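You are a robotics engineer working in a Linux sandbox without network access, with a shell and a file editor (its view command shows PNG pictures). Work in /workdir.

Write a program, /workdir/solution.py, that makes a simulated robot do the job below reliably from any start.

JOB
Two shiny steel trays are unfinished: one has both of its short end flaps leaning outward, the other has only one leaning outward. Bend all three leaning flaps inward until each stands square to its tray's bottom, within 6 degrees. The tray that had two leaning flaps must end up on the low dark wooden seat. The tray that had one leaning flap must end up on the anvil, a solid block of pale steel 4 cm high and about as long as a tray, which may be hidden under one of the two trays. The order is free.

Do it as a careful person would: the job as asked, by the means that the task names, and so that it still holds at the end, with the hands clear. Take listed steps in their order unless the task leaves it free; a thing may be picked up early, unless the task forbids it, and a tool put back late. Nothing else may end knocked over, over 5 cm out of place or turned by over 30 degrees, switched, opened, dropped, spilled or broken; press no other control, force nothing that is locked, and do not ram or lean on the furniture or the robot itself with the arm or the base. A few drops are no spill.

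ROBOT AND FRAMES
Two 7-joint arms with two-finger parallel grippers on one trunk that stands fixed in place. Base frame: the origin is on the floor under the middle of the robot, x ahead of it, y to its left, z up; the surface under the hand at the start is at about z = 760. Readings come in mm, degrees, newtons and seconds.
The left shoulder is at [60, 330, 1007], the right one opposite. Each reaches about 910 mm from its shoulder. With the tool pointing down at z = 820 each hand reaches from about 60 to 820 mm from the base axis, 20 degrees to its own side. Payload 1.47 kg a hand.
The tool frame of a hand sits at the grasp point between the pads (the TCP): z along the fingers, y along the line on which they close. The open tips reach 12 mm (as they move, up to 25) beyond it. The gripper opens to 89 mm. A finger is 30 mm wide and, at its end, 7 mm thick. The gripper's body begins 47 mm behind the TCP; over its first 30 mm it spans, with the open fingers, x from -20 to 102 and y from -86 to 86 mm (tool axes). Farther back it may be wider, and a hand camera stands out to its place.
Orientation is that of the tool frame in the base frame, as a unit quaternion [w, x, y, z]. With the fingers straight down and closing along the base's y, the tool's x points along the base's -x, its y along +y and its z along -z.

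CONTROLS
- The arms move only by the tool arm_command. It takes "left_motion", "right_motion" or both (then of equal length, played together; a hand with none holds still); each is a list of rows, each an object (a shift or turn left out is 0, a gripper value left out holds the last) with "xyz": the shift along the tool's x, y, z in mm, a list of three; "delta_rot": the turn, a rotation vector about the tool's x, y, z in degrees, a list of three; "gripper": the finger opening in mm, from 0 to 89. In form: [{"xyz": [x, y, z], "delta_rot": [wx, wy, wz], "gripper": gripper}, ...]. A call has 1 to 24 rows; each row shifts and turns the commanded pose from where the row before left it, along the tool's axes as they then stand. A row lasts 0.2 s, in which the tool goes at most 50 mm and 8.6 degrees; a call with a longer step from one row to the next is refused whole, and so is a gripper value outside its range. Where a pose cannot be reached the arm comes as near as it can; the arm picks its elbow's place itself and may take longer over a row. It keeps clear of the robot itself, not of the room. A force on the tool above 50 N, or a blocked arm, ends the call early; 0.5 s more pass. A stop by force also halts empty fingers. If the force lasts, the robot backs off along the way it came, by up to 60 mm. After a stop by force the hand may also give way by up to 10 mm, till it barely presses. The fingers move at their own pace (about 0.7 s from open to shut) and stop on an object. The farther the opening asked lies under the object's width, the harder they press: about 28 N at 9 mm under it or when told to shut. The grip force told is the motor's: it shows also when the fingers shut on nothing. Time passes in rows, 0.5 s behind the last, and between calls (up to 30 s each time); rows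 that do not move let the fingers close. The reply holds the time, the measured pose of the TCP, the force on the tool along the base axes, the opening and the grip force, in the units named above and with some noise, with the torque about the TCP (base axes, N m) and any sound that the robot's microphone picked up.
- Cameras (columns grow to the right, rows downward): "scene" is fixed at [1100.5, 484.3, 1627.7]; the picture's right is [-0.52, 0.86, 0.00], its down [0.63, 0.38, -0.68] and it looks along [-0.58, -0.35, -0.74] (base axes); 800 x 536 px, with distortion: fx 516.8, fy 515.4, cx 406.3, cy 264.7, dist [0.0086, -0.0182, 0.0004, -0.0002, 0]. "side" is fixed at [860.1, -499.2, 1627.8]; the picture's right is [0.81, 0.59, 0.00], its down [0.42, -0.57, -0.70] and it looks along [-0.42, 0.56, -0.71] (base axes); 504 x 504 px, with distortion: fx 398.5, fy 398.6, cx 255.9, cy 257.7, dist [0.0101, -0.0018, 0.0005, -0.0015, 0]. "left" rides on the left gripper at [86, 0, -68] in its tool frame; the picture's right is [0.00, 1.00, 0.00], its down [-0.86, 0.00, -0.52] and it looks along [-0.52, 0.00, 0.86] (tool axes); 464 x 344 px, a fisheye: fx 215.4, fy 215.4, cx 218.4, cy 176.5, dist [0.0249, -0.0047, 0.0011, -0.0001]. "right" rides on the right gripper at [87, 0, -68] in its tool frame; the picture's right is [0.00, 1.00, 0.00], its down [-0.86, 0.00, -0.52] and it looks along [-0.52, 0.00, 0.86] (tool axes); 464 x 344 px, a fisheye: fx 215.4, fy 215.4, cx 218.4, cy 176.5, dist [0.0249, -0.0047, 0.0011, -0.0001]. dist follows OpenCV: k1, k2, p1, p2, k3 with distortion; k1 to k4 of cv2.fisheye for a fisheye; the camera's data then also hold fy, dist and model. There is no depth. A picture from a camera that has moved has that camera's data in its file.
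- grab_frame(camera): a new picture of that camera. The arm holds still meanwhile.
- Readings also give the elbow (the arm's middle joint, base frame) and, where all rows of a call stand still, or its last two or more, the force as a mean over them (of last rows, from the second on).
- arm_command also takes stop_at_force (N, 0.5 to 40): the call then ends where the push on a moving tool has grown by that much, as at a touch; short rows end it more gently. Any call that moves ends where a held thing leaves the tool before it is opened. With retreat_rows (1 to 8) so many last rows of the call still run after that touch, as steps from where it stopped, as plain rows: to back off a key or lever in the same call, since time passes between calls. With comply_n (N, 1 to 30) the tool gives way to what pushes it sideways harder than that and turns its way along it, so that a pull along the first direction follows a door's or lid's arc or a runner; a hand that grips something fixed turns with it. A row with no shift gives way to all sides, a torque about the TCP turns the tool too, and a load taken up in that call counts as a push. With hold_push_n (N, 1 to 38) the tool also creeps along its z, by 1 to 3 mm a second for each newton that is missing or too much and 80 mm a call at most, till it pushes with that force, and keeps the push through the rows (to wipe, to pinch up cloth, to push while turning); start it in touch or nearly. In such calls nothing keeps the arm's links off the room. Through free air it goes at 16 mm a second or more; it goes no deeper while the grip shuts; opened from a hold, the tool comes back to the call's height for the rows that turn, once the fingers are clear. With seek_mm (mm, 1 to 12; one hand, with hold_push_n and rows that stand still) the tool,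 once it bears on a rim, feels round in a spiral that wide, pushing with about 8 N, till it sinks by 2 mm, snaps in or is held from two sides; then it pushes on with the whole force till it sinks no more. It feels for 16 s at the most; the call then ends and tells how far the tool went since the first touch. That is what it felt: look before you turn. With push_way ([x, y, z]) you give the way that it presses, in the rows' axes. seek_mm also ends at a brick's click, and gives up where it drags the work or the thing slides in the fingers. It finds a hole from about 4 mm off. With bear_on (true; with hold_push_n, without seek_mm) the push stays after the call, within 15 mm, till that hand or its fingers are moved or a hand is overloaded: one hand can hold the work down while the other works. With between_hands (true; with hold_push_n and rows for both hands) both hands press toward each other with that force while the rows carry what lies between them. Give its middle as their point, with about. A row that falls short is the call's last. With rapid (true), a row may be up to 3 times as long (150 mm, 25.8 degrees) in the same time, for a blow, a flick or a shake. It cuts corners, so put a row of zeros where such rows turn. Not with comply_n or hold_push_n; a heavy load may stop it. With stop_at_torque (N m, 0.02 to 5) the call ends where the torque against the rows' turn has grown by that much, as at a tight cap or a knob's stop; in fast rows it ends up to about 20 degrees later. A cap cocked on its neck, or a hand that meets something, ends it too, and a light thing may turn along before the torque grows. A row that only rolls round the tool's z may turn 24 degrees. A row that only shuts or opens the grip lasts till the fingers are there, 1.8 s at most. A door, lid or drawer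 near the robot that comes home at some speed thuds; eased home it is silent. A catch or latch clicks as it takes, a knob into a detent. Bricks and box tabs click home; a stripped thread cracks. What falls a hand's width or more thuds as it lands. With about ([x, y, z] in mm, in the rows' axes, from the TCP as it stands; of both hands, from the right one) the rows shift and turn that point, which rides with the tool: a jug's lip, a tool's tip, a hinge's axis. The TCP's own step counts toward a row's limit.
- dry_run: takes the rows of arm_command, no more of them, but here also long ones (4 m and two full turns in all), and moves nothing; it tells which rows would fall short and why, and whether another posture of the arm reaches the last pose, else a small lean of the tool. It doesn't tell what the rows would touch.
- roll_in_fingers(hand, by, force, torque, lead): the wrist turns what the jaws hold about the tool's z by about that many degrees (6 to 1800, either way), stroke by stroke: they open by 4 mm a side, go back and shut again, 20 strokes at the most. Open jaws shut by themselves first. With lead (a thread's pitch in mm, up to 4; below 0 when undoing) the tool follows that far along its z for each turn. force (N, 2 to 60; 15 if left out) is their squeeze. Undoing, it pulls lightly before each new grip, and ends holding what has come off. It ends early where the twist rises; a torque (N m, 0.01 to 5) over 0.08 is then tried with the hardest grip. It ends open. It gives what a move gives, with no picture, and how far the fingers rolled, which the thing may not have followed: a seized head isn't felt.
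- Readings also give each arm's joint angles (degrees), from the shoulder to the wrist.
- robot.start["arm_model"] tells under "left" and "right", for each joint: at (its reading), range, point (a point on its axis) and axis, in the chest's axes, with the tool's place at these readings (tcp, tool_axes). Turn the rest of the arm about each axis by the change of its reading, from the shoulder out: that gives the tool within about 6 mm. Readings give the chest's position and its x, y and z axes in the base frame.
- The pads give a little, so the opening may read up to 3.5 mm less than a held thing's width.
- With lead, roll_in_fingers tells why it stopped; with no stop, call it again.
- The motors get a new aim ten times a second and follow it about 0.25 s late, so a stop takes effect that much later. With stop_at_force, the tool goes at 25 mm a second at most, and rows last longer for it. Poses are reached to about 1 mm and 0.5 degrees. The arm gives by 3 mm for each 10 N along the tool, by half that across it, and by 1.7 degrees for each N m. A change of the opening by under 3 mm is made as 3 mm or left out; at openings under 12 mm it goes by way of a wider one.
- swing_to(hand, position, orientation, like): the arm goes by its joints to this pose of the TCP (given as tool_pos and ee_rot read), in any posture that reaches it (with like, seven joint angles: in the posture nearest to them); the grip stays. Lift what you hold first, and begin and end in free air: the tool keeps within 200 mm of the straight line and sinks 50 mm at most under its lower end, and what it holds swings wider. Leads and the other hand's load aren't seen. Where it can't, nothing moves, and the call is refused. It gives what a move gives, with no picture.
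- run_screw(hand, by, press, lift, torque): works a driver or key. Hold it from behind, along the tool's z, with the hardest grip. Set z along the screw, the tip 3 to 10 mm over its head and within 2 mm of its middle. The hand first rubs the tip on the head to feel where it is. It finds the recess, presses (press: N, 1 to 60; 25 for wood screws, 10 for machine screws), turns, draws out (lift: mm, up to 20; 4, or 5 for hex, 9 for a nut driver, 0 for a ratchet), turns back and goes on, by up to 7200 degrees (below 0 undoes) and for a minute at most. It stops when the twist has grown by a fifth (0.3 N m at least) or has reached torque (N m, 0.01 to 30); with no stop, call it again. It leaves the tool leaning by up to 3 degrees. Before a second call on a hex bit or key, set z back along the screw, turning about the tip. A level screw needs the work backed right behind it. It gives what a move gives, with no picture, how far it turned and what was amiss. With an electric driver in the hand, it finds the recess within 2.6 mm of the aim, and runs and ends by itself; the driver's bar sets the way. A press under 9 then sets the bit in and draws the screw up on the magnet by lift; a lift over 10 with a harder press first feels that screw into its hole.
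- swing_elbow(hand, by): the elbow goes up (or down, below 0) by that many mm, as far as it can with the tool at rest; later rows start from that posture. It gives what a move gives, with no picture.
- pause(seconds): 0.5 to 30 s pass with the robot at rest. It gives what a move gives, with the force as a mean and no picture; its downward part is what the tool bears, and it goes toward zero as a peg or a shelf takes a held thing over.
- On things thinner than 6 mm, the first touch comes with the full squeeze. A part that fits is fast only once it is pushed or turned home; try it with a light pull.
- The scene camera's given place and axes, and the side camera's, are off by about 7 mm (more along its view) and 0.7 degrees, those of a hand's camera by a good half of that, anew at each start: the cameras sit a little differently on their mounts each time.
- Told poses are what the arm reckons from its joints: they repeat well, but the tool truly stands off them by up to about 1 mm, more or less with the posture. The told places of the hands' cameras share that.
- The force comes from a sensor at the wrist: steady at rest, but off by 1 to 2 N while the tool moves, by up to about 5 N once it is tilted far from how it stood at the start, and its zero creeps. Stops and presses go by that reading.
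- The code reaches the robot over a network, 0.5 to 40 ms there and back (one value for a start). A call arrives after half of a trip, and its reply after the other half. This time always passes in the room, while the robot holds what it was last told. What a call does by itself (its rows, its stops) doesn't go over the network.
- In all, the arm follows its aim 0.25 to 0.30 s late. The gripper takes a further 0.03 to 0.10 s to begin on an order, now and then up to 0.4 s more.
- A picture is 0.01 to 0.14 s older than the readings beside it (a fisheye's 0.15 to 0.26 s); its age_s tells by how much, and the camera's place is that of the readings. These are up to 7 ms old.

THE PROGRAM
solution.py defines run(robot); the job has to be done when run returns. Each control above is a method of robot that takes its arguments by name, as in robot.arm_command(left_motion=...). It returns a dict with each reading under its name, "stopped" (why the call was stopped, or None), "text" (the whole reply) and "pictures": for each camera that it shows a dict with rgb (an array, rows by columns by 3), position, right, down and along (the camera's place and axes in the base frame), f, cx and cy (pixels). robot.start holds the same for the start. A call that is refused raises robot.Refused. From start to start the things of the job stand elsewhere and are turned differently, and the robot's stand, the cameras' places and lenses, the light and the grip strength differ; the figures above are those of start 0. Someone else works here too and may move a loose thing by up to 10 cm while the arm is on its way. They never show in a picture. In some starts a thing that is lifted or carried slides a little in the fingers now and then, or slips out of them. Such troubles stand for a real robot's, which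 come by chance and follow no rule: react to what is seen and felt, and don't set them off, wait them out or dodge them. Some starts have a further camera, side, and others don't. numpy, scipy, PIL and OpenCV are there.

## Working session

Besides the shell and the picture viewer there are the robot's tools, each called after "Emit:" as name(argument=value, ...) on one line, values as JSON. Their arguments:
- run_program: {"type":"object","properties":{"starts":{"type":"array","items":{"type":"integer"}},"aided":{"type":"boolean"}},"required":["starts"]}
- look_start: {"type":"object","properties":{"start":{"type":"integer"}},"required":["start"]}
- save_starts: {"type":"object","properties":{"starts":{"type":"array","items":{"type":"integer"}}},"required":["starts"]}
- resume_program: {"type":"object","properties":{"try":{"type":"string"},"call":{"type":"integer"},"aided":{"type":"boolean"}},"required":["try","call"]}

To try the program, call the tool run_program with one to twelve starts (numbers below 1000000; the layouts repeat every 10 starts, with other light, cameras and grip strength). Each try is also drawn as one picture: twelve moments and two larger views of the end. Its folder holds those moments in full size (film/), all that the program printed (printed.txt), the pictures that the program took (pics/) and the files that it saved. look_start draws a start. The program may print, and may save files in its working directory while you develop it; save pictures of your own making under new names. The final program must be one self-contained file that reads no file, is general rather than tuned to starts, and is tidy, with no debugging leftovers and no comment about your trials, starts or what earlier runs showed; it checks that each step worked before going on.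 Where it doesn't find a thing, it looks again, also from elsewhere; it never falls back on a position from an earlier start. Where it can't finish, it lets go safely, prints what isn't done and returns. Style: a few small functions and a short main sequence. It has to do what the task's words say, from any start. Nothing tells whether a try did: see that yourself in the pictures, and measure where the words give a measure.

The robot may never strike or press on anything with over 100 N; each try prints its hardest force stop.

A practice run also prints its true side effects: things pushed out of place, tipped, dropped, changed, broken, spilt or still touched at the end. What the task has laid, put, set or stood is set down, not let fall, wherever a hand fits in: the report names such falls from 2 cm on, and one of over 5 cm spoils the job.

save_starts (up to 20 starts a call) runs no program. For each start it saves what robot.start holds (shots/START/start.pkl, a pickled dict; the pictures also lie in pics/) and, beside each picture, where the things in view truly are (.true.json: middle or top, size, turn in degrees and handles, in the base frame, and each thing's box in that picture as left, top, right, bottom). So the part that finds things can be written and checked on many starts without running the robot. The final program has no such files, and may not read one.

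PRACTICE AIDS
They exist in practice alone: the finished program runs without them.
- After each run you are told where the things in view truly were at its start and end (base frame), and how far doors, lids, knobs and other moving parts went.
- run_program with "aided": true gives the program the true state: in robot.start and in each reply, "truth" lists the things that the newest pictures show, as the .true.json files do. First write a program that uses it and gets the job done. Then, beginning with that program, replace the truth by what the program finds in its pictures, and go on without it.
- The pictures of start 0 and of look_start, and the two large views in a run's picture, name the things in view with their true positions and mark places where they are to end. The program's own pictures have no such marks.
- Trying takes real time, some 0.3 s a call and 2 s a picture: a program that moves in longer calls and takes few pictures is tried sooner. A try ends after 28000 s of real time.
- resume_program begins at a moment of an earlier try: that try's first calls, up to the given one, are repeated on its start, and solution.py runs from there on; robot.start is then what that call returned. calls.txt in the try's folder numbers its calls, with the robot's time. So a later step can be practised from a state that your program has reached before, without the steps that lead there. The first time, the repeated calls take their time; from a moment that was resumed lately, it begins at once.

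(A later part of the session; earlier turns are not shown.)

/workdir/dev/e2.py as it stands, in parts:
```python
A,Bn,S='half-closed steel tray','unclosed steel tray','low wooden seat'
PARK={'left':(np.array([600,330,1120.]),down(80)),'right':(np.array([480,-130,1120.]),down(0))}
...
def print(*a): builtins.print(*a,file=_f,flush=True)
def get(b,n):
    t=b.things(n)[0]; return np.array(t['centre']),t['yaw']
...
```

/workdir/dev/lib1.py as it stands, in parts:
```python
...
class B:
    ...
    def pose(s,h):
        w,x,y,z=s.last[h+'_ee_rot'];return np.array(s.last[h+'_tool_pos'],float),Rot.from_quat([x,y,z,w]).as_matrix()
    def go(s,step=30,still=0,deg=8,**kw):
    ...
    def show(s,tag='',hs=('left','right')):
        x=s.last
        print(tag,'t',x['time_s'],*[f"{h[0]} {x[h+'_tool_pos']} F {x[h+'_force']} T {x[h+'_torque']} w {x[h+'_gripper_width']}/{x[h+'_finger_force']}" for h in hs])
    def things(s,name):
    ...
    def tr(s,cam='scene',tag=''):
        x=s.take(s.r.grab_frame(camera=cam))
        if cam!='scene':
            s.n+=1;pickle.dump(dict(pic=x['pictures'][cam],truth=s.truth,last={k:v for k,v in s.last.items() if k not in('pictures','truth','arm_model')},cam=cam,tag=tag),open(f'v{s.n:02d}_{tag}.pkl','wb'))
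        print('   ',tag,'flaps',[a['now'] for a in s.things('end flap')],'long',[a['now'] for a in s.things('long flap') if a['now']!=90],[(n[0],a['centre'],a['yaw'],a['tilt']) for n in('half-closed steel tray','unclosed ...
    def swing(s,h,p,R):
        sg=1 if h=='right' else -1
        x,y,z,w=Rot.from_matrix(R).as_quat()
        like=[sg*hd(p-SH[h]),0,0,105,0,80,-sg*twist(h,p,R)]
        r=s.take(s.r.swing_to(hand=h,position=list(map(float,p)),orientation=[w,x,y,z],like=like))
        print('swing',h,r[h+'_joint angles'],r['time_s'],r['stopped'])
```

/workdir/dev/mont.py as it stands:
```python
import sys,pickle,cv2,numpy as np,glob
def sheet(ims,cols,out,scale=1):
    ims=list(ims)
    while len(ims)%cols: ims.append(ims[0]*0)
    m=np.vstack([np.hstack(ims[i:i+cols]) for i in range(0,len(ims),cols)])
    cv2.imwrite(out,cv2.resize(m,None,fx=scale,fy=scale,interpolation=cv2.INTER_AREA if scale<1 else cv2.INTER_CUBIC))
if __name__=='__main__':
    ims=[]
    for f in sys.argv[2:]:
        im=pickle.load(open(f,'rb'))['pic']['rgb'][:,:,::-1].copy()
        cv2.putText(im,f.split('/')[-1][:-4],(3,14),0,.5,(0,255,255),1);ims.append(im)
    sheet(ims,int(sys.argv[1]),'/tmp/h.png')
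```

```bash
cd /workdir; cat > /tmp/c.py <<'E'
import sys;sys.path.insert(0,'dev')
import pickle,glob,cv2,numpy as np
from mont import sheet
ims=[]
for d in sorted(glob.glob('runs/005_start*')):
    out=[]
    for f in sorted(glob.glob(d+'/v*.pkl')):
        v=pickle.load(open(f,'rb'));rgb=cv2.GaussianBlur(v['pic']['rgb'].astype(np.float32),(0,0),1)
        s=np.log((rgb[...,2]+4)/(rgb[...,0]+4));L=rgb.mean(2)
        m=(L>90)&(L<235)
        hist,e=np.histogram(s[m],np.arange(-.8,.4,.02));hist=np.convolve(hist,[1,2,3,2,1],'same')
        mode=e[hist.argmax()]+.01
        out.append(f"{v['cam'][0]}{mode:.2f}/{np.median(L[m&(abs(s-mode)<.04)]):.0f}")
        if v['tag'] in('anvil',) or f.endswith('v04_look.pkl'):
          if d[-1] in '03579':
            ims.append(v['pic']['rgb'][:,:,::-1]);ims.append(cv2.cvtColor(np.clip((s-mode+.1)/.6*255,0,255).astype(np.uint8),cv2.COLOR_GRAY2BGR))
    print(d[9:],' '.join(out[:16]))
sheet(ims,4,'/tmp/h.png',.85)
E
python /tmp/c.py; ls runs/005_start0/*.pkl | xargs -n1 basename | tr '\n' ' '
```

```text
start0 l-0.29/147 r-0.23/156 l-0.29/146 l-0.29/148 l-0.29/148 r-0.23/173 l-0.29/150 l-0.29/151 l-0.03/193 l-0.03/202 l-0.29/160 l-0.29/145 l-0.29/152 r-0.23/152 r-0.23/152 r-0.23/154
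start1 l-0.23/154 r-0.23/156 l-0.23/141 l-0.23/140 l-0.23/146 r-0.25/168 l-0.23/144 l-0.23/144 l-0.23/138 l-0.23/141 l-0.23/138 l-0.23/151 l-0.23/124 r-0.23/166 r-0.23/164 r-0.23/150
start10 l-0.27/161 r-0.19/157 l-0.27/150 l-0.27/164 l-0.27/168 r-0.19/174 l-0.27/162 l-0.27/159 l-0.29/140 l-0.29/129 l-0.27/165 l-0.27/142 l-0.27/146 r-0.19/164 r-0.19/155 r-0.19/162
start11 l-0.35/188 r-0.35/164 l-0.35/174 l-0.35/182 l-0.35/171 r-0.35/170 l-0.35/173 l-0.35/167 l-0.35/174 l-0.35/163 l-0.35/172 l-0.35/166 l-0.35/177 r-0.35/148 r-0.35/163 r-0.35/165
start12 l-0.33/177 r-0.39/156 l-0.33/160 l-0.33/161 l-0.33/176 r-0.39/144 l-0.33/178 l-0.33/165 l-0.33/130 l-0.33/137 l-0.33/170 l-0.33/167 l-0.33/162 r-0.39/147 r-0.39/149 r-0.39/154
start2 l-0.27/167 r-0.25/158 l-0.27/151 l-0.27/156 l-0.27/166 r-0.25/156 l-0.27/152 l-0.27/157 l-0.29/138 l-0.29/127 l-0.27/166 l-0.27/165 l-0.27/178 r-0.27/142 r-0.25/152 r-0.27/145
start3 l-0.27/193 r-0.27/141 l-0.27/199 l-0.27/187 l-0.27/193 r-0.27/162 l-0.27/191 l-0.27/185 l-0.27/143 l-0.27/145 l-0.27/157 l-0.27/191 l-0.27/170 r-0.27/146 r-0.25/157 r-0.27/152
start4 l-0.27/157 r-0.23/146 l-0.27/144 l-0.27/144 l-0.27/142 r-0.23/155 l-0.27/157 l-0.27/142 l-0.29/124 l-0.27/124 l-0.27/136 l-0.27/147 l-0.27/136 r-0.23/158 r-0.23/146 r-0.23/154
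start5 l-0.35/174 r-0.33/142 l-0.33/172 l-0.35/170 l-0.33/170 r-0.33/155 l-0.35/167 l-0.35/164 l-0.35/142 l-0.35/149 l-0.35/145 l-0.35/168 l-0.33/169 r-0.33/142 r-0.33/131 r-0.33/133
start6 l-0.23/182 r-0.27/153 l-0.23/172 l-0.23/169 l-0.23/167 r-0.27/151 l-0.23/173 l-0.23/169 l-0.23/128 l-0.23/131 l-0.23/173 l-0.23/177 l-0.23/178 r-0.27/147 r-0.27/143 r-0.27/150
start7 l-0.35/161 r-0.37/153 l-0.35/151 l-0.35/138 l-0.35/155 r-0.37/155 l-0.35/150 l-0.35/146 l-0.37/132 l-0.35/138 l-0.37/137 l-0.35/140 l-0.35/159 r-0.37/151 r-0.39/146 r-0.37/157
start9 l-0.19/178 r-0.19/166 l-0.19/176 l-0.19/160 l-0.19/162 r-0.19/169 l-0.19/169 l-0.19/165 l-0.19/133 l-0.19/133 l-0.19/129 l-0.19/148 l-0.19/163 r-0.19/157 r-0.19/169 r-0.19/165
v01_survey.pkl v02_survey.pkl v03_seat.pkl v04_look.pkl v05_presq.pkl v06_presq.pkl v07_look.pkl v08_hover.pkl v09_at.pkl v10_held.pkl v11_held.pkl v12_left.pkl v13_placed.pkl v14_anvil.pkl v15_look.pkl v16_hover.pkl v17_at.pkl v18_held.pkl v19_held.pkl v20_left.pkl v21_placed.pkl v22_presq.pkl v23_presq.pkl v24_final.pkl 
```

View /tmp/h.png

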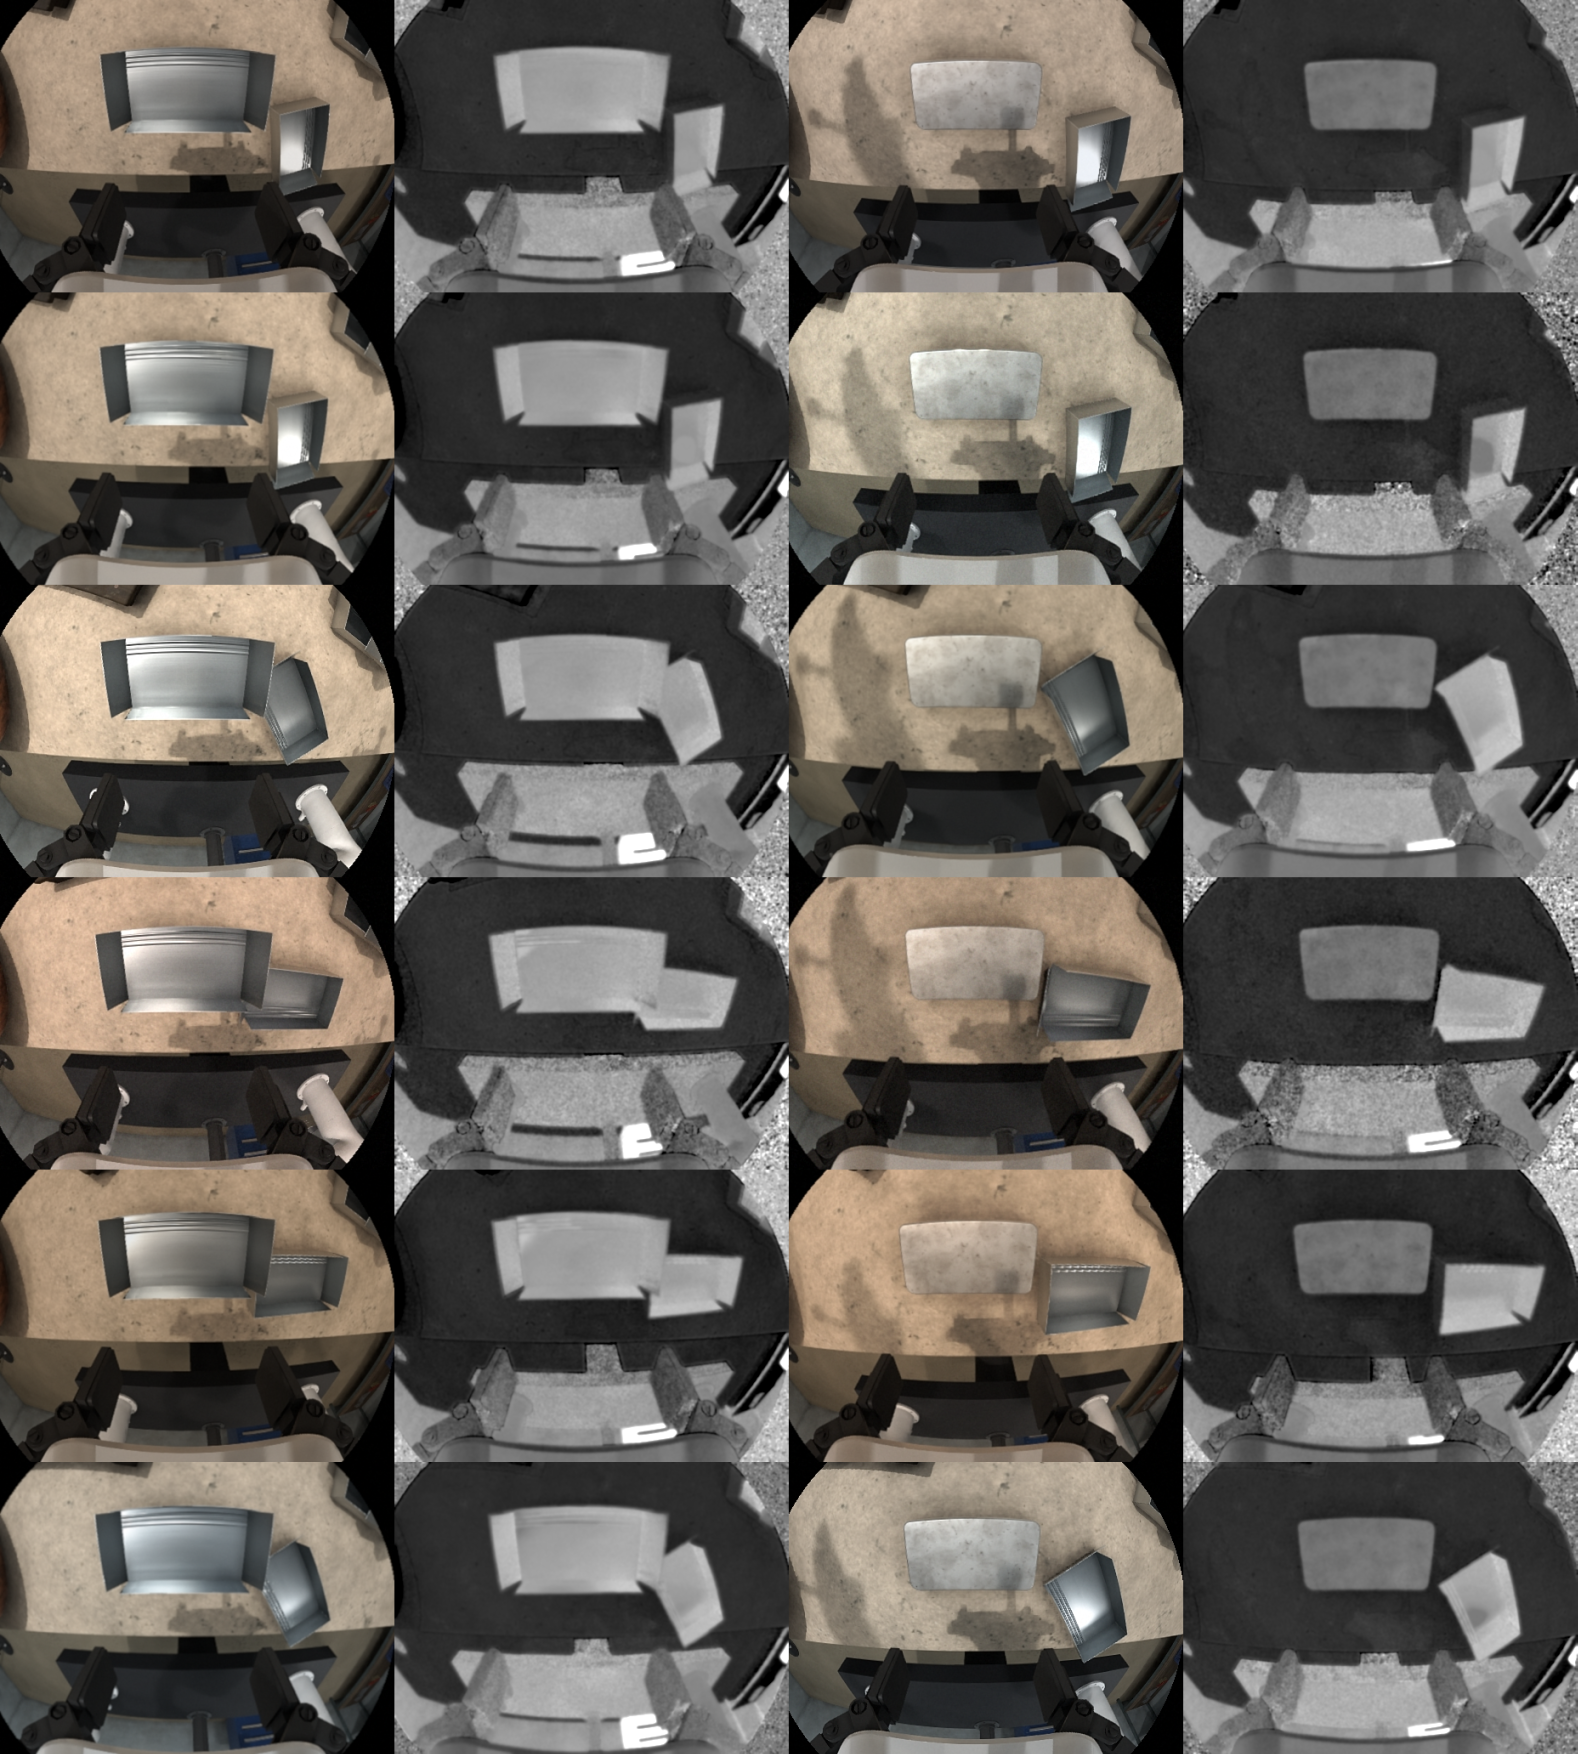

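```bash
cd /workdir; cat > dev/p_head.py <<'E'
"""Square the leaning end flaps of two steel trays and stand each tray in its place.

The hand cameras find trays, seat and anvil by colour and outline. Both hands squeeze a tray
from its ends to bend the flaps; one hand carries it by a long wall. Units: mm, degrees, N.
"""
from dataclasses import dataclass, replace
from itertools import product

import cv2
import numpy as np
from scipy.spatial.transform import Rotation

UP = np.array([0.0, 0.0, 1.0])
BENCH_Z, ANVIL_Z, SEAT_Z = 760.0, 800.0, 818.0
SIZE = {"tray": (180.0, 110.0), "anvil": (172.0, 96.0), "seat": (270.0, 132.0)}
WALL = 47.0                                   # height of a tray's walls and flaps
PLANK = 20.0                                  # thickness of the seat's top
LEANING, SQUARE = 62.0, 90.0                  # flap angles
WORK_AREA = (230.0, 980.0, -450.0, 560.0)     # x from, x to, y from, y to


# ---------------------------------------------------------------- geometry

def way(angle):
    return np.array([np.cos(np.radians(angle)), np.sin(np.radians(angle)), 0.0])


def bearing(vector):
    return np.degrees(np.arctan2(vector[1], vector[0]))


def wrap(angle, period=360.0):
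    return (angle + period / 2) % period - period / 2


def turn(axis, angle):
    return Rotation.from_rotvec(np.asarray(axis, float) * angle, degrees=True).as_matrix()


def axes(yaw, pitch=0.0, roll=0.0):
    return Rotation.from_euler("ZYX", [yaw, pitch, roll], degrees=True).as_matrix()


def apart(a, b):
    """Level distance between two points."""
    return np.hypot(a[0] - b[0], a[1] - b[1])


@dataclass
class Thing:
    """A tray (middle of its bottom), or the seat or the anvil (middle of its top)."""
    kind: str
    at: np.ndarray
    yaw: float
    tilt: tuple = (0.0, 0.0)
    flaps: tuple = (SQUARE, SQUARE)           # at the +x and the -x end
    support: float = 0.0                      # share of its outline that a picture confirmed

    @property
    def frame(self):
        return axes(self.yaw, *self.tilt)

    @property
    def leaning(self):
        return sum(angle < (LEANING + SQUARE) / 2 for angle in self.flaps)

    def faces(self):
        """Corners of its faces, wound so that the normals point out of the coloured side."""
        x, y = np.array(SIZE[self.kind]) / 2
        base = np.array([[x, -y, 0], [x, y, 0], [-x, y, 0], [-x, -y, 0]])
        faces = [base]
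        if self.kind != "anvil":
            height = WALL if self.kind == "tray" else -PLANK
            for i, angle in enumerate(np.radians([self.flaps[0], 90, self.flaps[1], 90])):
                rise = height * (way(90 * i) * np.cos(angle) + UP * np.sin(angle))
                a, b = base[i], base[(i + 1) % 4]
                faces.append([b, a, a + rise, b + rise])
        return np.array(faces) @ self.frame.T + self.at

E
cat > dev/p_vis.py <<'E'

# ---------------------------------------------------------------- seeing

def ramp(values, low, high):
    return np.clip((values - low) / (high - low), 0, 1).astype(np.float32)


def sample(image, uv):
    flat = uv.reshape(-1, uv.shape[-2], 2).astype(np.float32)
    return cv2.remap(image, flat, None, cv2.INTER_LINEAR).reshape(uv.shape[:-1])


def along_edges(faces, count):
    """Evenly spaced points on each edge of each face: (faces, 4 * count, 3)."""
    share = ((np.arange(count) + 0.5) / count)[:, None]
    start, end = faces[:, :, None], np.roll(faces, -1, axis=1)[:, :, None]
    return (start + share * (end - start)).reshape(len(faces), -1, 3)


class View:
    """A hand camera's picture, with a map for each kind of thing of how much a pixel is like it."""

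    def __init__(self, picture, tool, opening):
        self.camera = picture
        self.position = np.asarray(picture["position"], float)
        self.frame = np.array([picture["right"], picture["down"], picture["along"]], float)
        rgb = cv2.GaussianBlur(picture["rgb"].astype(np.float32), (0, 0), 0.8) + 4
        self.free = self.unblocked(rgb.shape[:2], tool, opening)
        blue, light = np.log(rgb[..., 2] / rgb[..., 0]), rgb.mean(axis=2)
        bench_blue, bench_light = self.bench_colour(blue, light)
        blue, light = blue - bench_blue, light / bench_light
        self.light = np.log(light)
        self.like = {
            "tray": ramp(blue, 0.06, 0.26) * ramp(light, 0.2, 0.3),
            "anvil": ramp(blue, 0.03, 0.14) * ramp(blue, 0.32, 0.24) * ramp(light, 0.4, 0.55),
            "seat": ramp(light, 0.68, 0.45) * ramp(blue, 0.3, 0.2) * ramp(blue, -0.35, -0.2),
        }

    def project(self, points):
        c = self.camera
        local = (points - self.position) @ self.frame.T
        radius = np.hypot(local[..., 0], local[..., 1]) + 1e-9
        angle = np.arctan2(radius, local[..., 2])
        bent = angle * np.polyval([*c["dist"][::-1], 1], np.minimum(angle, 1.5) ** 2)
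        return local[..., :2] * (bent / radius)[..., None] * [c["f"], c["fy"]] + [c["cx"], c["cy"]]

    def fill(self, image, points, value):
        cv2.fillPoly(image, [np.round(points * 16).astype(np.int32)], value, cv2.LINE_AA, 4)

    def unblocked(self, shape, tool, opening):
        """1 where the picture shows the room, 0 on the lens's rim and on the gripper."""
        c, (position, frame) = self.camera, tool
        free = np.zeros(shape, np.uint8)
        cv2.circle(free, (round(c["cx"]), round(c["cy"])), round(1.06 * c["f"]), 255, -1)
        free[round(c["cy"] + 0.54 * c["f"]):] = 0
        tip = 29 - 10 * (opening / 89) ** 2
        for side in (-1, 1):
            corners = [(x, side * (opening / 2 + y), z) for x in (-20, 20)
                       for y, z in ((-4, tip), (14, tip), (28, -10), (55, -45), (-8, -45))]
            uv = self.project(np.array(corners) @ frame.T + position).astype(np.float32)
            self.fill(free, cv2.convexHull(uv), 0)
        return cv2.erode(free, np.ones((5, 5), np.uint8), borderValue=0).astype(np.float32) / 255

    def bench_colour(self, blue, light):
        """The commonest warm, bright colour in the picture."""
        bright = (self.free > 0) & (light > 90) & (light < 240)
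        counts, edges = np.histogram(blue[bright], np.arange(-0.8, 0.3, 0.01))
        counts = np.convolve(counts, np.hanning(9), "same")
        peaks = (counts >= 0.3 * counts.max()) & (counts >= np.roll(counts, -1))
        tint = edges[np.argmax(peaks)] + 0.005
        bench = bright & (abs(blue - tint) < 0.05)
        return tint, np.percentile(light[bench], 60) if bench.any() else 160.0

    def silhouette(self, thing):
        """Where the thing's colour should show; a tray's outside mirrors the bench instead."""
        faces = thing.faces()
        normals = np.cross(faces[:, 1] - faces[:, 0], faces[:, 2] - faces[:, 1])
        coloured = (np.sum(normals * (self.position - faces[:, 0]), axis=1) > 0) | (thing.kind != "tray")
        share = np.linspace(0, 1, 10, endpoint=False)[:, None]
        image = np.zeros(self.free.shape, np.uint8)
        for i in np.argsort(~coloured):
            border = [a + share * (b - a) for a, b in zip(faces[i], np.roll(faces[i], -1, axis=0))]
            self.fill(image, self.project(np.vstack(border)), 255 * int(coloured[i]))
        return image.astype(np.float32) / 255


def search(views, kind, z, area=WORK_AREA, length=None, count=1, cell=5.0):
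    """The best places of a rectangle of this kind's colour at height z: [(score, middle, yaw)]."""
    xs, ys = np.arange(area[0], area[1], cell), np.arange(area[2], area[3], cell)
    grid = np.stack([*np.meshgrid(xs, ys, indexing="ij"), np.full((len(xs), len(ys)), z)], axis=-1)
    total, weight = 0.0, 1e-2
    for view in views:
        uv = view.project(grid)
        trust = sample(view.free, uv) * (300 / np.linalg.norm(grid - view.position, axis=-1)) ** 3
        total, weight = total + trust * (2 * sample(view.like[kind], uv) - 1), weight + trust
    plan = (total / weight).astype(np.float32)
    half = np.array([length or SIZE[kind][0], SIZE[kind][1]]) / 2
    span = np.arange(-33, 34) * cell
    offsets = np.stack(np.meshgrid(span, span, indexing="ij"), axis=-1)
    yaws, scores = np.arange(0, 180, 5), []
    for yaw in yaws:
        outside = np.max(abs(offsets @ axes(yaw)[:2, :2]) - half, axis=-1)
        inner, ring = outside < 0, (outside >= 0) & (outside < 18)
        border = inner & (outside > -18)
        kernel = (inner / inner.sum() + border / border.sum()) / 4 - ring / ring.sum() / 2
        scores.append(cv2.filter2D(plan, -1, kernel, borderType=cv2.BORDER_CONSTANT))
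    best, turned, found = np.max(scores, axis=0), np.argmax(scores, axis=0), []
    for _ in range(count):
        cell_at = np.unravel_index(best.argmax(), best.shape)
        found.append((float(best[cell_at]), grid[cell_at], float(yaws[turned[cell_at]])))
        best[np.linalg.norm(grid - grid[cell_at], axis=-1) < 100] = -1
    return found


def match_outline(view, thing, reach):
    """Looks across the thing's outline for the colour edge: points, normals, offsets, strengths."""
    faces = thing.faces()
    points = along_edges(faces, 16).reshape(-1, 3)
    sides = np.repeat((np.roll(faces, -1, axis=1) - faces).reshape(-1, 3), 16, axis=0)
    uv = view.project(points)
    tangent = view.project(points + sides / 16) - uv
    spacing = np.linalg.norm(tangent, axis=1) + 1e-6
    normal = tangent[:, ::-1] * [1, -1] / spacing[:, None]
    expected = view.silhouette(thing)
    drop = sample(expected, uv - 2 * normal) - sample(expected, uv + 2 * normal)
    normal *= np.sign(drop)[:, None]
    free = np.minimum(sample(view.free, uv - 3 * normal), sample(view.free, uv + 3 * normal))
    used = np.flatnonzero((abs(drop) > 0.6) & (free > 0.99))
    if len(used) < 12:
        return None
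    steps = np.arange(-reach - 1.5, reach + 1.6, 0.25)
    rays = uv[used, None] + steps[:, None] * normal[used, None]
    colour, light, free = (sample(image, rays) for image in (view.like[thing.kind], view.light, view.free))
    edge = colour[:, :-12] - colour[:, 12:]
    if thing.kind == "tray":                  # against other steel only the brightness changes
        edge += colour[:, :-12] * colour[:, 12:] * np.minimum(abs(light[:, :-12] - light[:, 12:]), 0.45)
    edge = cv2.blur(edge * free[:, :-12] * free[:, 12:], (5, 1))
    pick = np.argmax(edge * (1 - 0.3 * (steps[6:-6] / reach) ** 2), axis=1)
    strength = ramp(edge[np.arange(len(used)), pick], 0.1, 0.5)
    return used, normal[used], steps[6:-6][pick], strength, np.minimum(spacing[used], 8)


def fit(view, guess, slack=(50, 50, 15, 20, 3, 3, 12, 12)):
    """Moves the guess till its outline lies on the picture's edges.

    slack tells how far x, y, z, yaw, the two tilts and the two flaps may differ from the guess.
    """
    def posed(q):
        return replace(guess, at=q[:3], yaw=q[3], tilt=tuple(q[4:6]), flaps=tuple(q[6:]))

    def outline(q):
        return view.project(along_edges(posed(q).faces(), 16).reshape(-1, 3))

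    slack = np.array(slack, float)
    if guess.kind != "tray":
        slack[[2, 4, 5, 6, 7]] = 3, 0.01, 0.01, 0.01, 0.01
    first = q = np.array([*guess.at, guess.yaw, *guess.tilt, *guess.flaps], float)
    for reach in (16, 12, 8, 5, 3, 3):
        match = match_outline(view, posed(q), reach)
        if match is None:
            return replace(guess, support=0.0)
        used, normal, offset, strength, spacing = match
        now = outline(q)
        slopes = np.array([np.sum((outline(q + 0.1 * e) - now)[used] * normal, axis=1) / 0.1
                           for e in np.eye(8)]).T
        step = np.zeros(8)
        for _ in range(6):
            miss = offset - slopes @ step
            weighted = slopes.T * (strength * spacing / 40 / (1 + (3 * miss / reach) ** 2))
            step = np.linalg.solve(weighted @ slopes + np.diag(slack ** -2),
                                   weighted @ offset + (first - q) / slack ** 2)
        q = q + step
    confirmed = np.average(strength * ramp(abs(offset - slopes @ step), 2.5, 1.0), weights=spacing)
    inside = view.silhouette(posed(q)) * view.free
    filled = np.sum(inside * view.like[guess.kind]) / (np.sum(inside) + 1)
    return replace(posed(q), support=float(confirmed * min(1.0, filled / 0.85)))


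def find_near(view, kind, near, radius=130.0):
    """The thing of this kind that the picture shows best within radius of a point."""
    margin = radius + 160
    area = (near[0] - margin, near[0] + margin, near[1] - margin, near[1] + margin)
    guesses = []
    if kind == "tray":
        for z in (BENCH_Z, ANVIL_Z, SEAT_Z):
            for score, middle, yaw in search([view], kind, z + WALL, area, length=202, count=2):
                for flaps in product((LEANING, SQUARE), repeat=2):
                    overhang = WALL * np.diff(np.cos(np.radians(flaps)))[0] / 2
                    if score > 0.5:
                        guesses.append(Thing(kind, middle + overhang * way(yaw) - WALL * UP, yaw, flaps=flaps))
    else:
        z = SEAT_Z if kind == "seat" else ANVIL_Z
        guesses = [Thing(kind, middle, yaw) for _, middle, yaw in search([view], kind, z, area, count=2)]
    fits = [fit(view, guess) for guess in guesses if apart(guess.at, near) < radius]
    return max(fits, key=lambda thing: thing.support, default=None)

E
cat > dev/data.py <<'E'
import pickle,glob,numpy as np,cv2,time,sys
exec(open('/workdir/dev/p_head.py').read()+open('/workdir/dev/p_vis.py').read())
np.set_printoptions(precision=1,suppress=True,linewidth=200)
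from mont import sheet
def tool(last,h):
    w,x,y,z=last[h+'_ee_rot'];return np.array(last[h+'_tool_pos'],float),Rotation.from_quat([x,y,z,w]).as_matrix()
def load(f):
    v=pickle.load(open(f,'rb'));h=v['cam']
    V=View(v['pic'],tool(v['last'],h),v['last'][h+'_gripper_width']);V.rgb=v['pic']['rgb']
    t=v.get('truth');t=t['things'] if isinstance(t,dict) else t
    return V,t
def true(t,name):
    for a in t:
        if a['name']==name:
            c=np.array(a.get('centre',a.get('top')))
            if 'seat' in name:return Thing('seat',c+UP*29,a['yaw'])
            if 'anvil' in name:return Thing('anvil',c,a['yaw'])
            fl=[]
            for s in(1,-1):
                m=[e['now'] for e in t if e['name']=='end flap' and np.linalg.norm(np.array(e['pivot'])-c-s*90*way(a['yaw']))<8]
                fl.append(m[0] if m else 90)
            return Thing('tray',c,a['yaw'],flaps=tuple(fl))
def draw(V,things,txt=''):
    im=V.rgb[:,:,::-1].copy();im[V.free<.5]=im[V.free<.5]//2+np.array([60,0,60],np.uint8)
    for th in things:
        if th is None:continue
        for p in V.project(along_edges(th.faces(),16).reshape(-1,3)):
            if abs(p).max()<2000:cv2.circle(im,(round(p[0]),round(p[1])),0,(0,0,255),-1)
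    cv2.putText(im,txt,(3,14),0,.5,(0,255,255),1);return im
def err(th,T):
    if th is None:return None
    fl=th.flaps if abs(wrap(th.yaw-T.yaw))<90 else th.flaps[::-1]
    return np.r_[th.at-T.at,wrap(th.yaw-T.yaw,180),th.tilt,np.array(fl)-T.flaps,th.support*100]
NA,NB,NS='half-closed steel tray','unclosed steel tray','low wooden seat'
E
cat > dev/t1.py <<'E'
from data import *
cases={'v03':NS,'v04':NA,'v07':NA,'v08':NA,'v13':NA,'v14':'anvil block','v15':NB,'v16':NB,'v21':NB,'v24':NB}
bad=[]
for k,n in cases.items():
    E=[];t0=time.time()
    for f in sorted(glob.glob(f'/workdir/runs/005_start*/{k}*.pkl')):
        V,t=load(f);T=true(t,n)
        if T is None:continue
        th=fit(V,replace(T,at=T.at+[4,-4,0],yaw=T.yaw+2)) if k in('v08','v16') else find_near(V,T.kind,T.at+[20,-20,0],60)
        e=err(th,T)
        if e is None or abs(e[:3]).max()>9 or abs(e[3:8]).max()>4.5 or e[8]<70: print('  ',f[18:],e);bad.append(draw(V,[th],f[18:]))
        if e is not None:E.append(e)
    E=np.array(E);print(k,n[:8],'mean',E.mean(0),'sd',E.std(0),'minsup',E[:,8].min().round(),'t',round((time.time()-t0)/12,2))
if bad:sheet(bad[:12],4,'/tmp/h.png')
E
cd dev; python t1.py
```

```text
v03 low wood mean [ 1.2  0.2 -3.5 -0.1 -0.  -0.  -0.  -0.  97.3] sd [3.2 3.3 2.7 0.4 0.  0.  0.  0.  0.4] minsup 97.0 t 0.06
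   start0/v04_look.pkl [ 1.3 -1.5 -0.3 -0.1 -1.7 -1.  -0.5 44.1 95.7]
   start10/v04_look.pkl [ 0.3  2.5 -3.9 -0.7 -1.9 -0.9 -2.  44.2 96. ]
   start11/v04_look.pkl [ 2.6 12.5 -7.1  0.5  0.4 -1.7 26.4 25.1 92.8]
   start12/v04_look.pkl [  0.1 -14.2  -0.7  -0.4  -1.8  -1.   25.4  24.7  94.6]
   start2/v04_look.pkl [ 4.1 -1.2  6.6 -0.8  0.3 -1.9 44.4  5.6 93.8]
   start3/v04_look.pkl [-4.8 14.9 -1.7  0.1  0.  -0.4 25.6 26.4 93.9]
   start4/v04_look.pkl [ 4.7 -1.5  2.4 -0.3 -1.8 -1.6 -0.6 43.9 96.2]
   start5/v04_look.pkl [-2.6 18.8  0.3  0.5  0.8 -0.7 24.1 25.5 93.5]
v04 half-clo mean [ 2.1  2.3  0.3 -0.1 -0.7 -1.4 12.2 20.8 93.8] sd [ 3.5  8.6  3.5  0.4  0.9  0.6 15.2 16.5  2.1] minsup 88.0 t 0.28
v07 half-clo mean [ 2.4 -1.4  0.5 -0.2 -0.  -1.2  0.6  0.6 98.9] sd [3.6 2.1 3.1 0.4 0.2 0.6 0.7 0.4 1.7] minsup 94.0 t 0.31
v08 half-clo mean [ 0.  -0.6  0.8 -0.8 -0.3 -0.5 -0.9  1.8 96.8] sd [2.4 3.2 3.2 0.5 0.4 0.8 1.  1.2 4.6] minsup 83.0 t 0.02
   start9/v13_placed.pkl [ 6.8  0.4  9.  -0.6  0.2 -2.1  0.   1.6 99.1]
v13 half-clo mean [ 1.3  0.8  2.9  0.  -0.1 -0.6 -0.2  0.2 99.6] sd [2.8 4.1 3.3 0.5 0.6 0.6 0.5 0.8 0.3] minsup 99.0 t 0.24
   start0/v14_anvil.pkl [-7.6 -1.4 -9.  -0.  -0.  -0.   0.   0.  80.5]
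   start7/v14_anvil.pkl [ 2.   9.9 -4.3 -0.2 -0.  -0.   0.   0.  93.2]
v14 anvil bl mean [ 0.9  3.  -4.1 -0.1 -0.  -0.   0.   0.  92. ] sd [5.  3.5 2.7 0.3 0.  0.  0.  0.  4. ] minsup 80.0 t 0.06
   start7/v15_look.pkl [-3.1  9.4 -0.8 -0.2 -1.1 -0.7  0.8  1.4 96.3]
v15 unclosed mean [ 2.   0.3 -1.4  0.1 -0.1 -0.4 -0.   1.1 97. ] sd [3.2 5.2 3.8 0.6 0.6 1.  1.2 1.4 1.3] minsup 95.0 t 0.22
   start7/v16_hover.pkl [-10.6  -0.1   1.1   0.4   1.   -2.8  10.2  -0.4  99.3]
v16 unclosed mean [-3.2  1.2 -1.5  0.2 -0.  -0.2  0.2  0.3 98.3] sd [4.6 3.6 4.3 0.5 0.6 1.2 3.7 1.  2.2] minsup 94.0 t 0.02
   start0/v21_placed.pkl [-7.8  2.6 -9.9 -0.8 -0.3  0.6 41.9  3.1 99.1]
   start10/v21_placed.pkl [-3.6  2.3 -9.2  0.4  0.4 -0.1 41.3  3.4 99. ]
   start12/v21_placed.pkl [-3.4  2.1 -4.  -0.1 -0.1 -2.3 39.8  5.  98.1]
   start7/v21_placed.pkl [-0.8 10.8 -1.8 -0.6 -0.8 -0.8 -0.   3.2 96.1]
v21 unclosed mean [ 0.7  3.  -1.3 -0.4 -0.2 -1.  10.1  2.4 97.4] sd [ 5.2  3.6  4.2  0.3  0.4  1.  17.9  1.1  1.8] minsup 93.0 t 0.27
   start7/v24_final.pkl [10.3  0.   3.4  0.2  0.  -2.7  0.6  2.4 99.7]
v24 unclosed mean [ 2.4 -0.7  0.2 -0.2 -0.1 -1.4  0.5  0.8 99.9] sd [4.  2.3 3.7 0.4 0.2 0.8 1.1 1.1 0.1] minsup 100.0 t 0.29
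```

```bash
cd /workdir; python - <<'E'
s=open('dev/p_vis.py').read()
s=s.replace("np.minimum(abs(light[:, :-12] - light[:, 12:]), 0.45)","np.minimum(abs(light[:, :-12] - light[:, 12:]) / 2, 0.25)")
s=s.replace("""    return replace(posed(q), support=float(confirmed * min(1.0, filled / 0.85)))""",
"""    support = float(confirmed * min(1.0, filled / 0.85))
    return replace(posed(q), support=support, evidence=(2 * support - 1) * spacing.sum())""")
s=s.replace("return replace(guess, support=0.0)","return replace(guess, support=0.0, evidence=0.0)")
s=s.replace("key=lambda thing: thing.support","key=lambda thing: thing.evidence")
s=s.replace("np.minimum(spacing[used], 8)","np.minimum(spacing[used], 16)")
open('dev/p_vis.py','w').write(s)
s=open('dev/p_head.py').read()
s=s.replace("that a picture confirmed\n","that a picture confirmed\n    evidence: float = 0.0                     # confirmed less unconfirmed outline, in pixels\n")
open('dev/p_head.py','w').write(s)
E
cat > dev/t2.py <<'E'
from data import *
ims=[]
for d in sorted(glob.glob('/workdir/runs/005_start*')):
    s=int(d.split('start')[1]);st=pickle.load(open(f'/workdir/shots/{s}/start.pkl','rb'))
    V1,t1=load(d+'/v01_survey.pkl');V2,t2=load(d+'/v02_survey.pkl');t=t1+t2
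    for views in([V1,V2],[V1,V2]+[View(st['pictures'][h],tool(st,h),89) for h in('left','right')]):
        t0=time.time();out=[]
        c=sorted([x for z in(BENCH_Z,ANVIL_Z) for x in search(views,'tray',z+WALL,length=202,count=3)],key=lambda x:-x[0])
        for sc,m,y in c:
            n=[k for k,nm in(('A',NA),('B',NB)) if apart(true(t,nm).at,m)<45]
            out.append(f"{n[0] if n else '?'}{int(m[2])}:{sc:.2f}"+(f"({apart(true(t,NA if n[0]=='A' else NB).at,m):.0f})" if n else ''))
        ss=search(views,'seat',SEAT_Z,count=2);T=true(t,NS)
        print(s,' '.join(out),'| seat',f"{ss[0][0]:.2f} {ss[1][0]:.2f} {apart(ss[0][1],T.at):.0f} {wrap(ss[0][2]-T.yaw,180):.0f}",f'{time.time()-t0:.1f}s')
    if s in(0,4,6,7):ims+=[draw(V1,[]),draw(V2,[])]
for k in('v03','v08','v10','v11'):
    V,t=load(glob.glob(f'/workdir/runs/005_start6/{k}*')[0]);ims.append(draw(V,[true(t,NS if k in('v03','v11') else NA)]))
sheet(ims,4,'/tmp/h.png',.9)
E
cd dev; python t1.py; python t2.py
```

```text
v03 low wood mean [ 1.3  0.2 -3.5 -0.  -0.  -0.  -0.  -0.  97.9] sd [3.2 3.3 2.8 0.4 0.  0.  0.  0.  0.3] minsup 97.0 t 0.07
   start5/v04_look.pkl [-2.3 -3.   2.6  0.   0.3 -0.6 10.5 -7.9 89.6]
v04 half-clo mean [ 2.2 -1.3  1.1 -0.2 -0.6 -1.5  1.8  1.7 92.6] sd [3.4 2.  3.4 0.4 0.4 0.6 2.9 3.  2.4] minsup 88.0 t 0.29
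   start10/v07_look.pkl [  2.3  17.8  -2.8  -0.9  -1.   -1.  -23.1  20.6  93.7]
   start3/v07_look.pkl [ -5.4  13.2  -0.7  -0.6  -1.    0.2 -23.1  19.5  91.5]
   start7/v07_look.pkl [  8.2  15.8   0.5  -0.2  -1.3  -1.9 -22.4  19.8  91.3]
v07 half-clo mean [ 2.5  3.1  1.3 -0.3 -0.3 -1.2 -5.   6.  97.2] sd [ 3.7  7.5  3.2  0.4  0.5  0.6 10.3  8.1  3.5] minsup 91.0 t 0.31
v08 half-clo mean [-0.1 -0.6  1.3 -0.7 -0.2 -0.4 -0.6  2.  96.8] sd [2.4 3.6 3.2 0.5 0.4 0.8 0.9 0.9 4.4] minsup 83.0 t 0.02
   start0/v13_placed.pkl [ -6.6   4.4   3.1   0.6  -0.6   1.  -15.6  13.1  92.1]
   start12/v13_placed.pkl [-13.2   6.1   1.9   0.4  -0.8  -0.4 -15.2  13.1  93.7]
   start2/v13_placed.pkl [ -8.6   9.3   8.6  -0.7  -0.1  -0.6 -15.6  13.3  92.2]
   start4/v13_placed.pkl [-5.2  6.5  4.   0.1 -1.2 -0.1 -9.7  7.9 94.8]
   start6/v13_placed.pkl [-6.3  6.4  4.  -0.5 -1.2 -1.  -6.6  6.3 96.8]
   start7/v13_placed.pkl [ -4.8 -18.1   2.6  -0.1   0.2  -0.9  16.4 -21.3  91.9]
   start9/v13_placed.pkl [ 12.5  16.7  10.4  -0.8  -0.9  -1.9 -22.7  21.8  92.5]
v13 half-clo mean [-2.7  2.5  3.4  0.  -0.3 -0.5 -5.6  4.7 96.1] sd [ 6.3  8.4  3.5  0.5  0.7  0.7 10.2 10.4  3.4] minsup 92.0 t 0.26
   start0/v14_anvil.pkl [-7.6 -1.2 -9.4 -0.1 -0.  -0.   0.   0.  85.1]
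   start10/v14_anvil.pkl [-2.6 -1.  -9.3 -0.1 -0.  -0.   0.   0.  88.7]
   start7/v14_anvil.pkl [ 1.9  9.9 -4.5 -0.2 -0.  -0.   0.   0.  93.7]
v14 anvil bl mean [ 0.8  3.1 -4.3 -0.1 -0.  -0.   0.   0.  93.1] sd [5.  3.5 2.8 0.3 0.  0.  0.  0.  3. ] minsup 85.0 t 0.06
   start7/v15_look.pkl [-3.   9.5 -0.4 -0.1 -1.1 -0.7  0.3  1.5 96.8]
v15 unclosed mean [ 2.   0.1 -0.9  0.1 -0.2 -0.6  0.1  1.3 96.5] sd [3.3 5.3 3.8 0.6 0.6 1.1 1.2 0.8 1.8] minsup 92.0 t 0.22
   start7/v16_hover.pkl [-10.6  -0.    1.5   0.4   0.8  -2.9  11.3  -0.3  99.5]
v16 unclosed mean [-3.2  1.3 -1.2  0.2 -0.  -0.2  0.4  0.3 98.5] sd [4.6 3.6 4.2 0.5 0.6 1.2 4.  1.1 1.9] minsup 95.0 t 0.02
   start0/v21_placed.pkl [-7.7  1.1 -9.5 -0.9 -0.7  0.4 -1.6  1.2 98.3]
   start12/v21_placed.pkl [-3.3 19.  -3.5 -0.2  0.1 -2.2 18.9 23.9 89.9]
   start7/v21_placed.pkl [-0.7 10.9 -1.2 -0.6 -0.9 -0.8 -0.1  3.3 96.4]
v21 unclosed mean [ 0.8  4.2 -1.  -0.4 -0.2 -1.1  1.   3.6 96.8] sd [5.2 5.8 4.1 0.3 0.4 0.9 5.4 6.2 2.7] minsup 90.0 t 0.27
   start10/v24_final.pkl [  1.9  17.9  -2.8  -0.5  -0.9  -1.3 -21.   19.4  93.9]
   start12/v24_final.pkl [ -0.4  17.5  -1.4   0.1  -1.6  -0.9 -20.3  18.8  94.2]
   start2/v24_final.pkl [  4.3  12.9   7.3  -0.6  -0.1  -1.9 -21.6  20.   93.8]
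   start3/v24_final.pkl [ -6.5  15.5  -2.1  -0.7  -1.1   0.4  19.8 -23.1  93.1]
   start6/v24_final.pkl [  5.4  16.5   0.3  -0.9  -0.8  -2.   21.  -23.2  93.4]
   start7/v24_final.pkl [ 10.3  15.7   3.2   0.2  -0.8  -2.8 -20.5  19.7  93.8]
v24 unclosed mean [ 2.5  7.5  1.2 -0.3 -0.5 -1.4 -3.   3.3 96.7] sd [ 4.1  8.8  3.5  0.4  0.5  0.8 14.4 14.4  3.1] minsup 93.0 t 0.28
0 B807:0.80(14) A847:0.68(10) A807:0.63(11) B847:0.55(17) ?807:0.37 ?847:0.37 | seat 0.80 0.41 6 2 0.2s
0 B807:0.81(8) A847:0.70(10) B847:0.48(8) A807:0.41(21) ?847:0.35 ?807:0.35 | seat 0.74 0.34 6 2 0.2s
1 B807:0.82(9) A847:0.73(10) A807:0.60(11) B847:0.59(11) ?847:0.47 ?807:0.39 | seat 0.76 0.33 6 -3 0.2s
1 B807:0.74(9) A847:0.67(10) A807:0.46(5) B847:0.44(16) ?847:0.41 ?807:0.39 | seat 0.71 0.32 6 -3 0.2s
10 B807:0.78(8) A847:0.71(10) A807:0.68(11) B847:0.54(22) ?847:0.38 ?807:0.37 | seat 0.83 0.39 13 2 0.2s
10 B807:0.80(8) A847:0.69(5) A807:0.48(15) B847:0.48(7) ?807:0.34 ?847:0.33 | seat 0.68 0.30 13 2 0.2s
11 B807:0.78(7) A847:0.71(18) A807:0.63(7) B847:0.57(16) ?847:0.47 ?807:0.40 | seat 0.72 0.30 6 -3 0.2s
11 B807:0.70(9) A847:0.57(16) A807:0.52(5) ?847:0.41 B847:0.39(24) ?807:0.38 | seat 0.68 0.29 8 -3 0.2s
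12 B807:0.77(14) A847:0.71(7) A807:0.65(10) B847:0.52(24) ?847:0.33 ?807:0.30 | seat 0.85 0.41 5 0 0.2s
12 B807:0.77(9) A847:0.70(15) B847:0.51(24) ?847:0.46 A807:0.46(0) ?807:0.40 | seat 0.71 0.31 5 0 0.2s
2 B807:0.80(14) A847:0.73(15) A807:0.63(5) B847:0.58(20) ?847:0.39 ?807:0.33 | seat 0.86 0.45 5 0 0.2s
2 B807:0.79(14) A847:0.69(11) B847:0.52(19) A807:0.45(5) ?847:0.36 ?807:0.35 | seat 0.76 0.37 5 0 0.2s
3 B807:0.72(19) A847:0.69(10) A807:0.57(11) B847:0.49(40) ?847:0.47 ?807:0.41 | seat 0.77 0.40 4 3 0.2s
3 B807:0.68(8) A847:0.62(10) A807:0.50(4) ?847:0.39 B847:0.37(23) ?807:0.36 | seat 0.70 0.36 4 3 0.2s
4 B807:0.84(3) A847:0.74(15) B847:0.63(16) A807:0.59(0) ?847:0.39 ?807:0.32 | seat 0.69 0.35 11 -2 0.2s
4 B807:0.79(8) A847:0.72(5) A807:0.46(5) B847:0.45(20) ?807:0.41 ?847:0.36 | seat 0.57 0.31 11 -2 0.2s
5 A847:0.68(11) B807:0.67(13) B847:0.55(33) A807:0.54(18) ?847:0.42 ?807:0.40 | seat 0.76 0.38 7 0 0.2s
5 B807:0.66(12) A847:0.66(5) A807:0.47(5) B847:0.42(27) ?847:0.38 ?807:0.33 | seat 0.67 0.32 5 0 0.2s
6 B807:0.75(16) A847:0.63(16) A807:0.58(7) B847:0.55(13) ?847:0.41 ?807:0.35 | seat 0.85 0.41 9 0 0.2s
6 B807:0.67(3) A847:0.63(11) A807:0.59(7) B847:0.46(7) ?847:0.35 ?807:0.33 | seat 0.74 0.38 8 0 0.2s
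7 B807:0.76(2) A847:0.73(15) A807:0.58(10) B847:0.53(16) ?847:0.41 ?807:0.35 | seat 0.69 0.40 12 -2 0.2s
7 B807:0.64(9) A847:0.63(10) A807:0.50(11) ?807:0.41 B847:0.36(23) ?847:0.35 | seat 0.63 0.29 8 -2 0.2s
9 B807:0.76(15) A847:0.72(11) A807:0.57(15) B847:0.53(35) ?807:0.45 ?847:0.44 | seat 0.64 0.30 8 3 0.2s
9 A847:0.69(5) B807:0.67(11) B847:0.45(14) A807:0.41(10) ?847:0.39 ?807:0.38 | seat 0.62 0.29 8 3 0.2s
```

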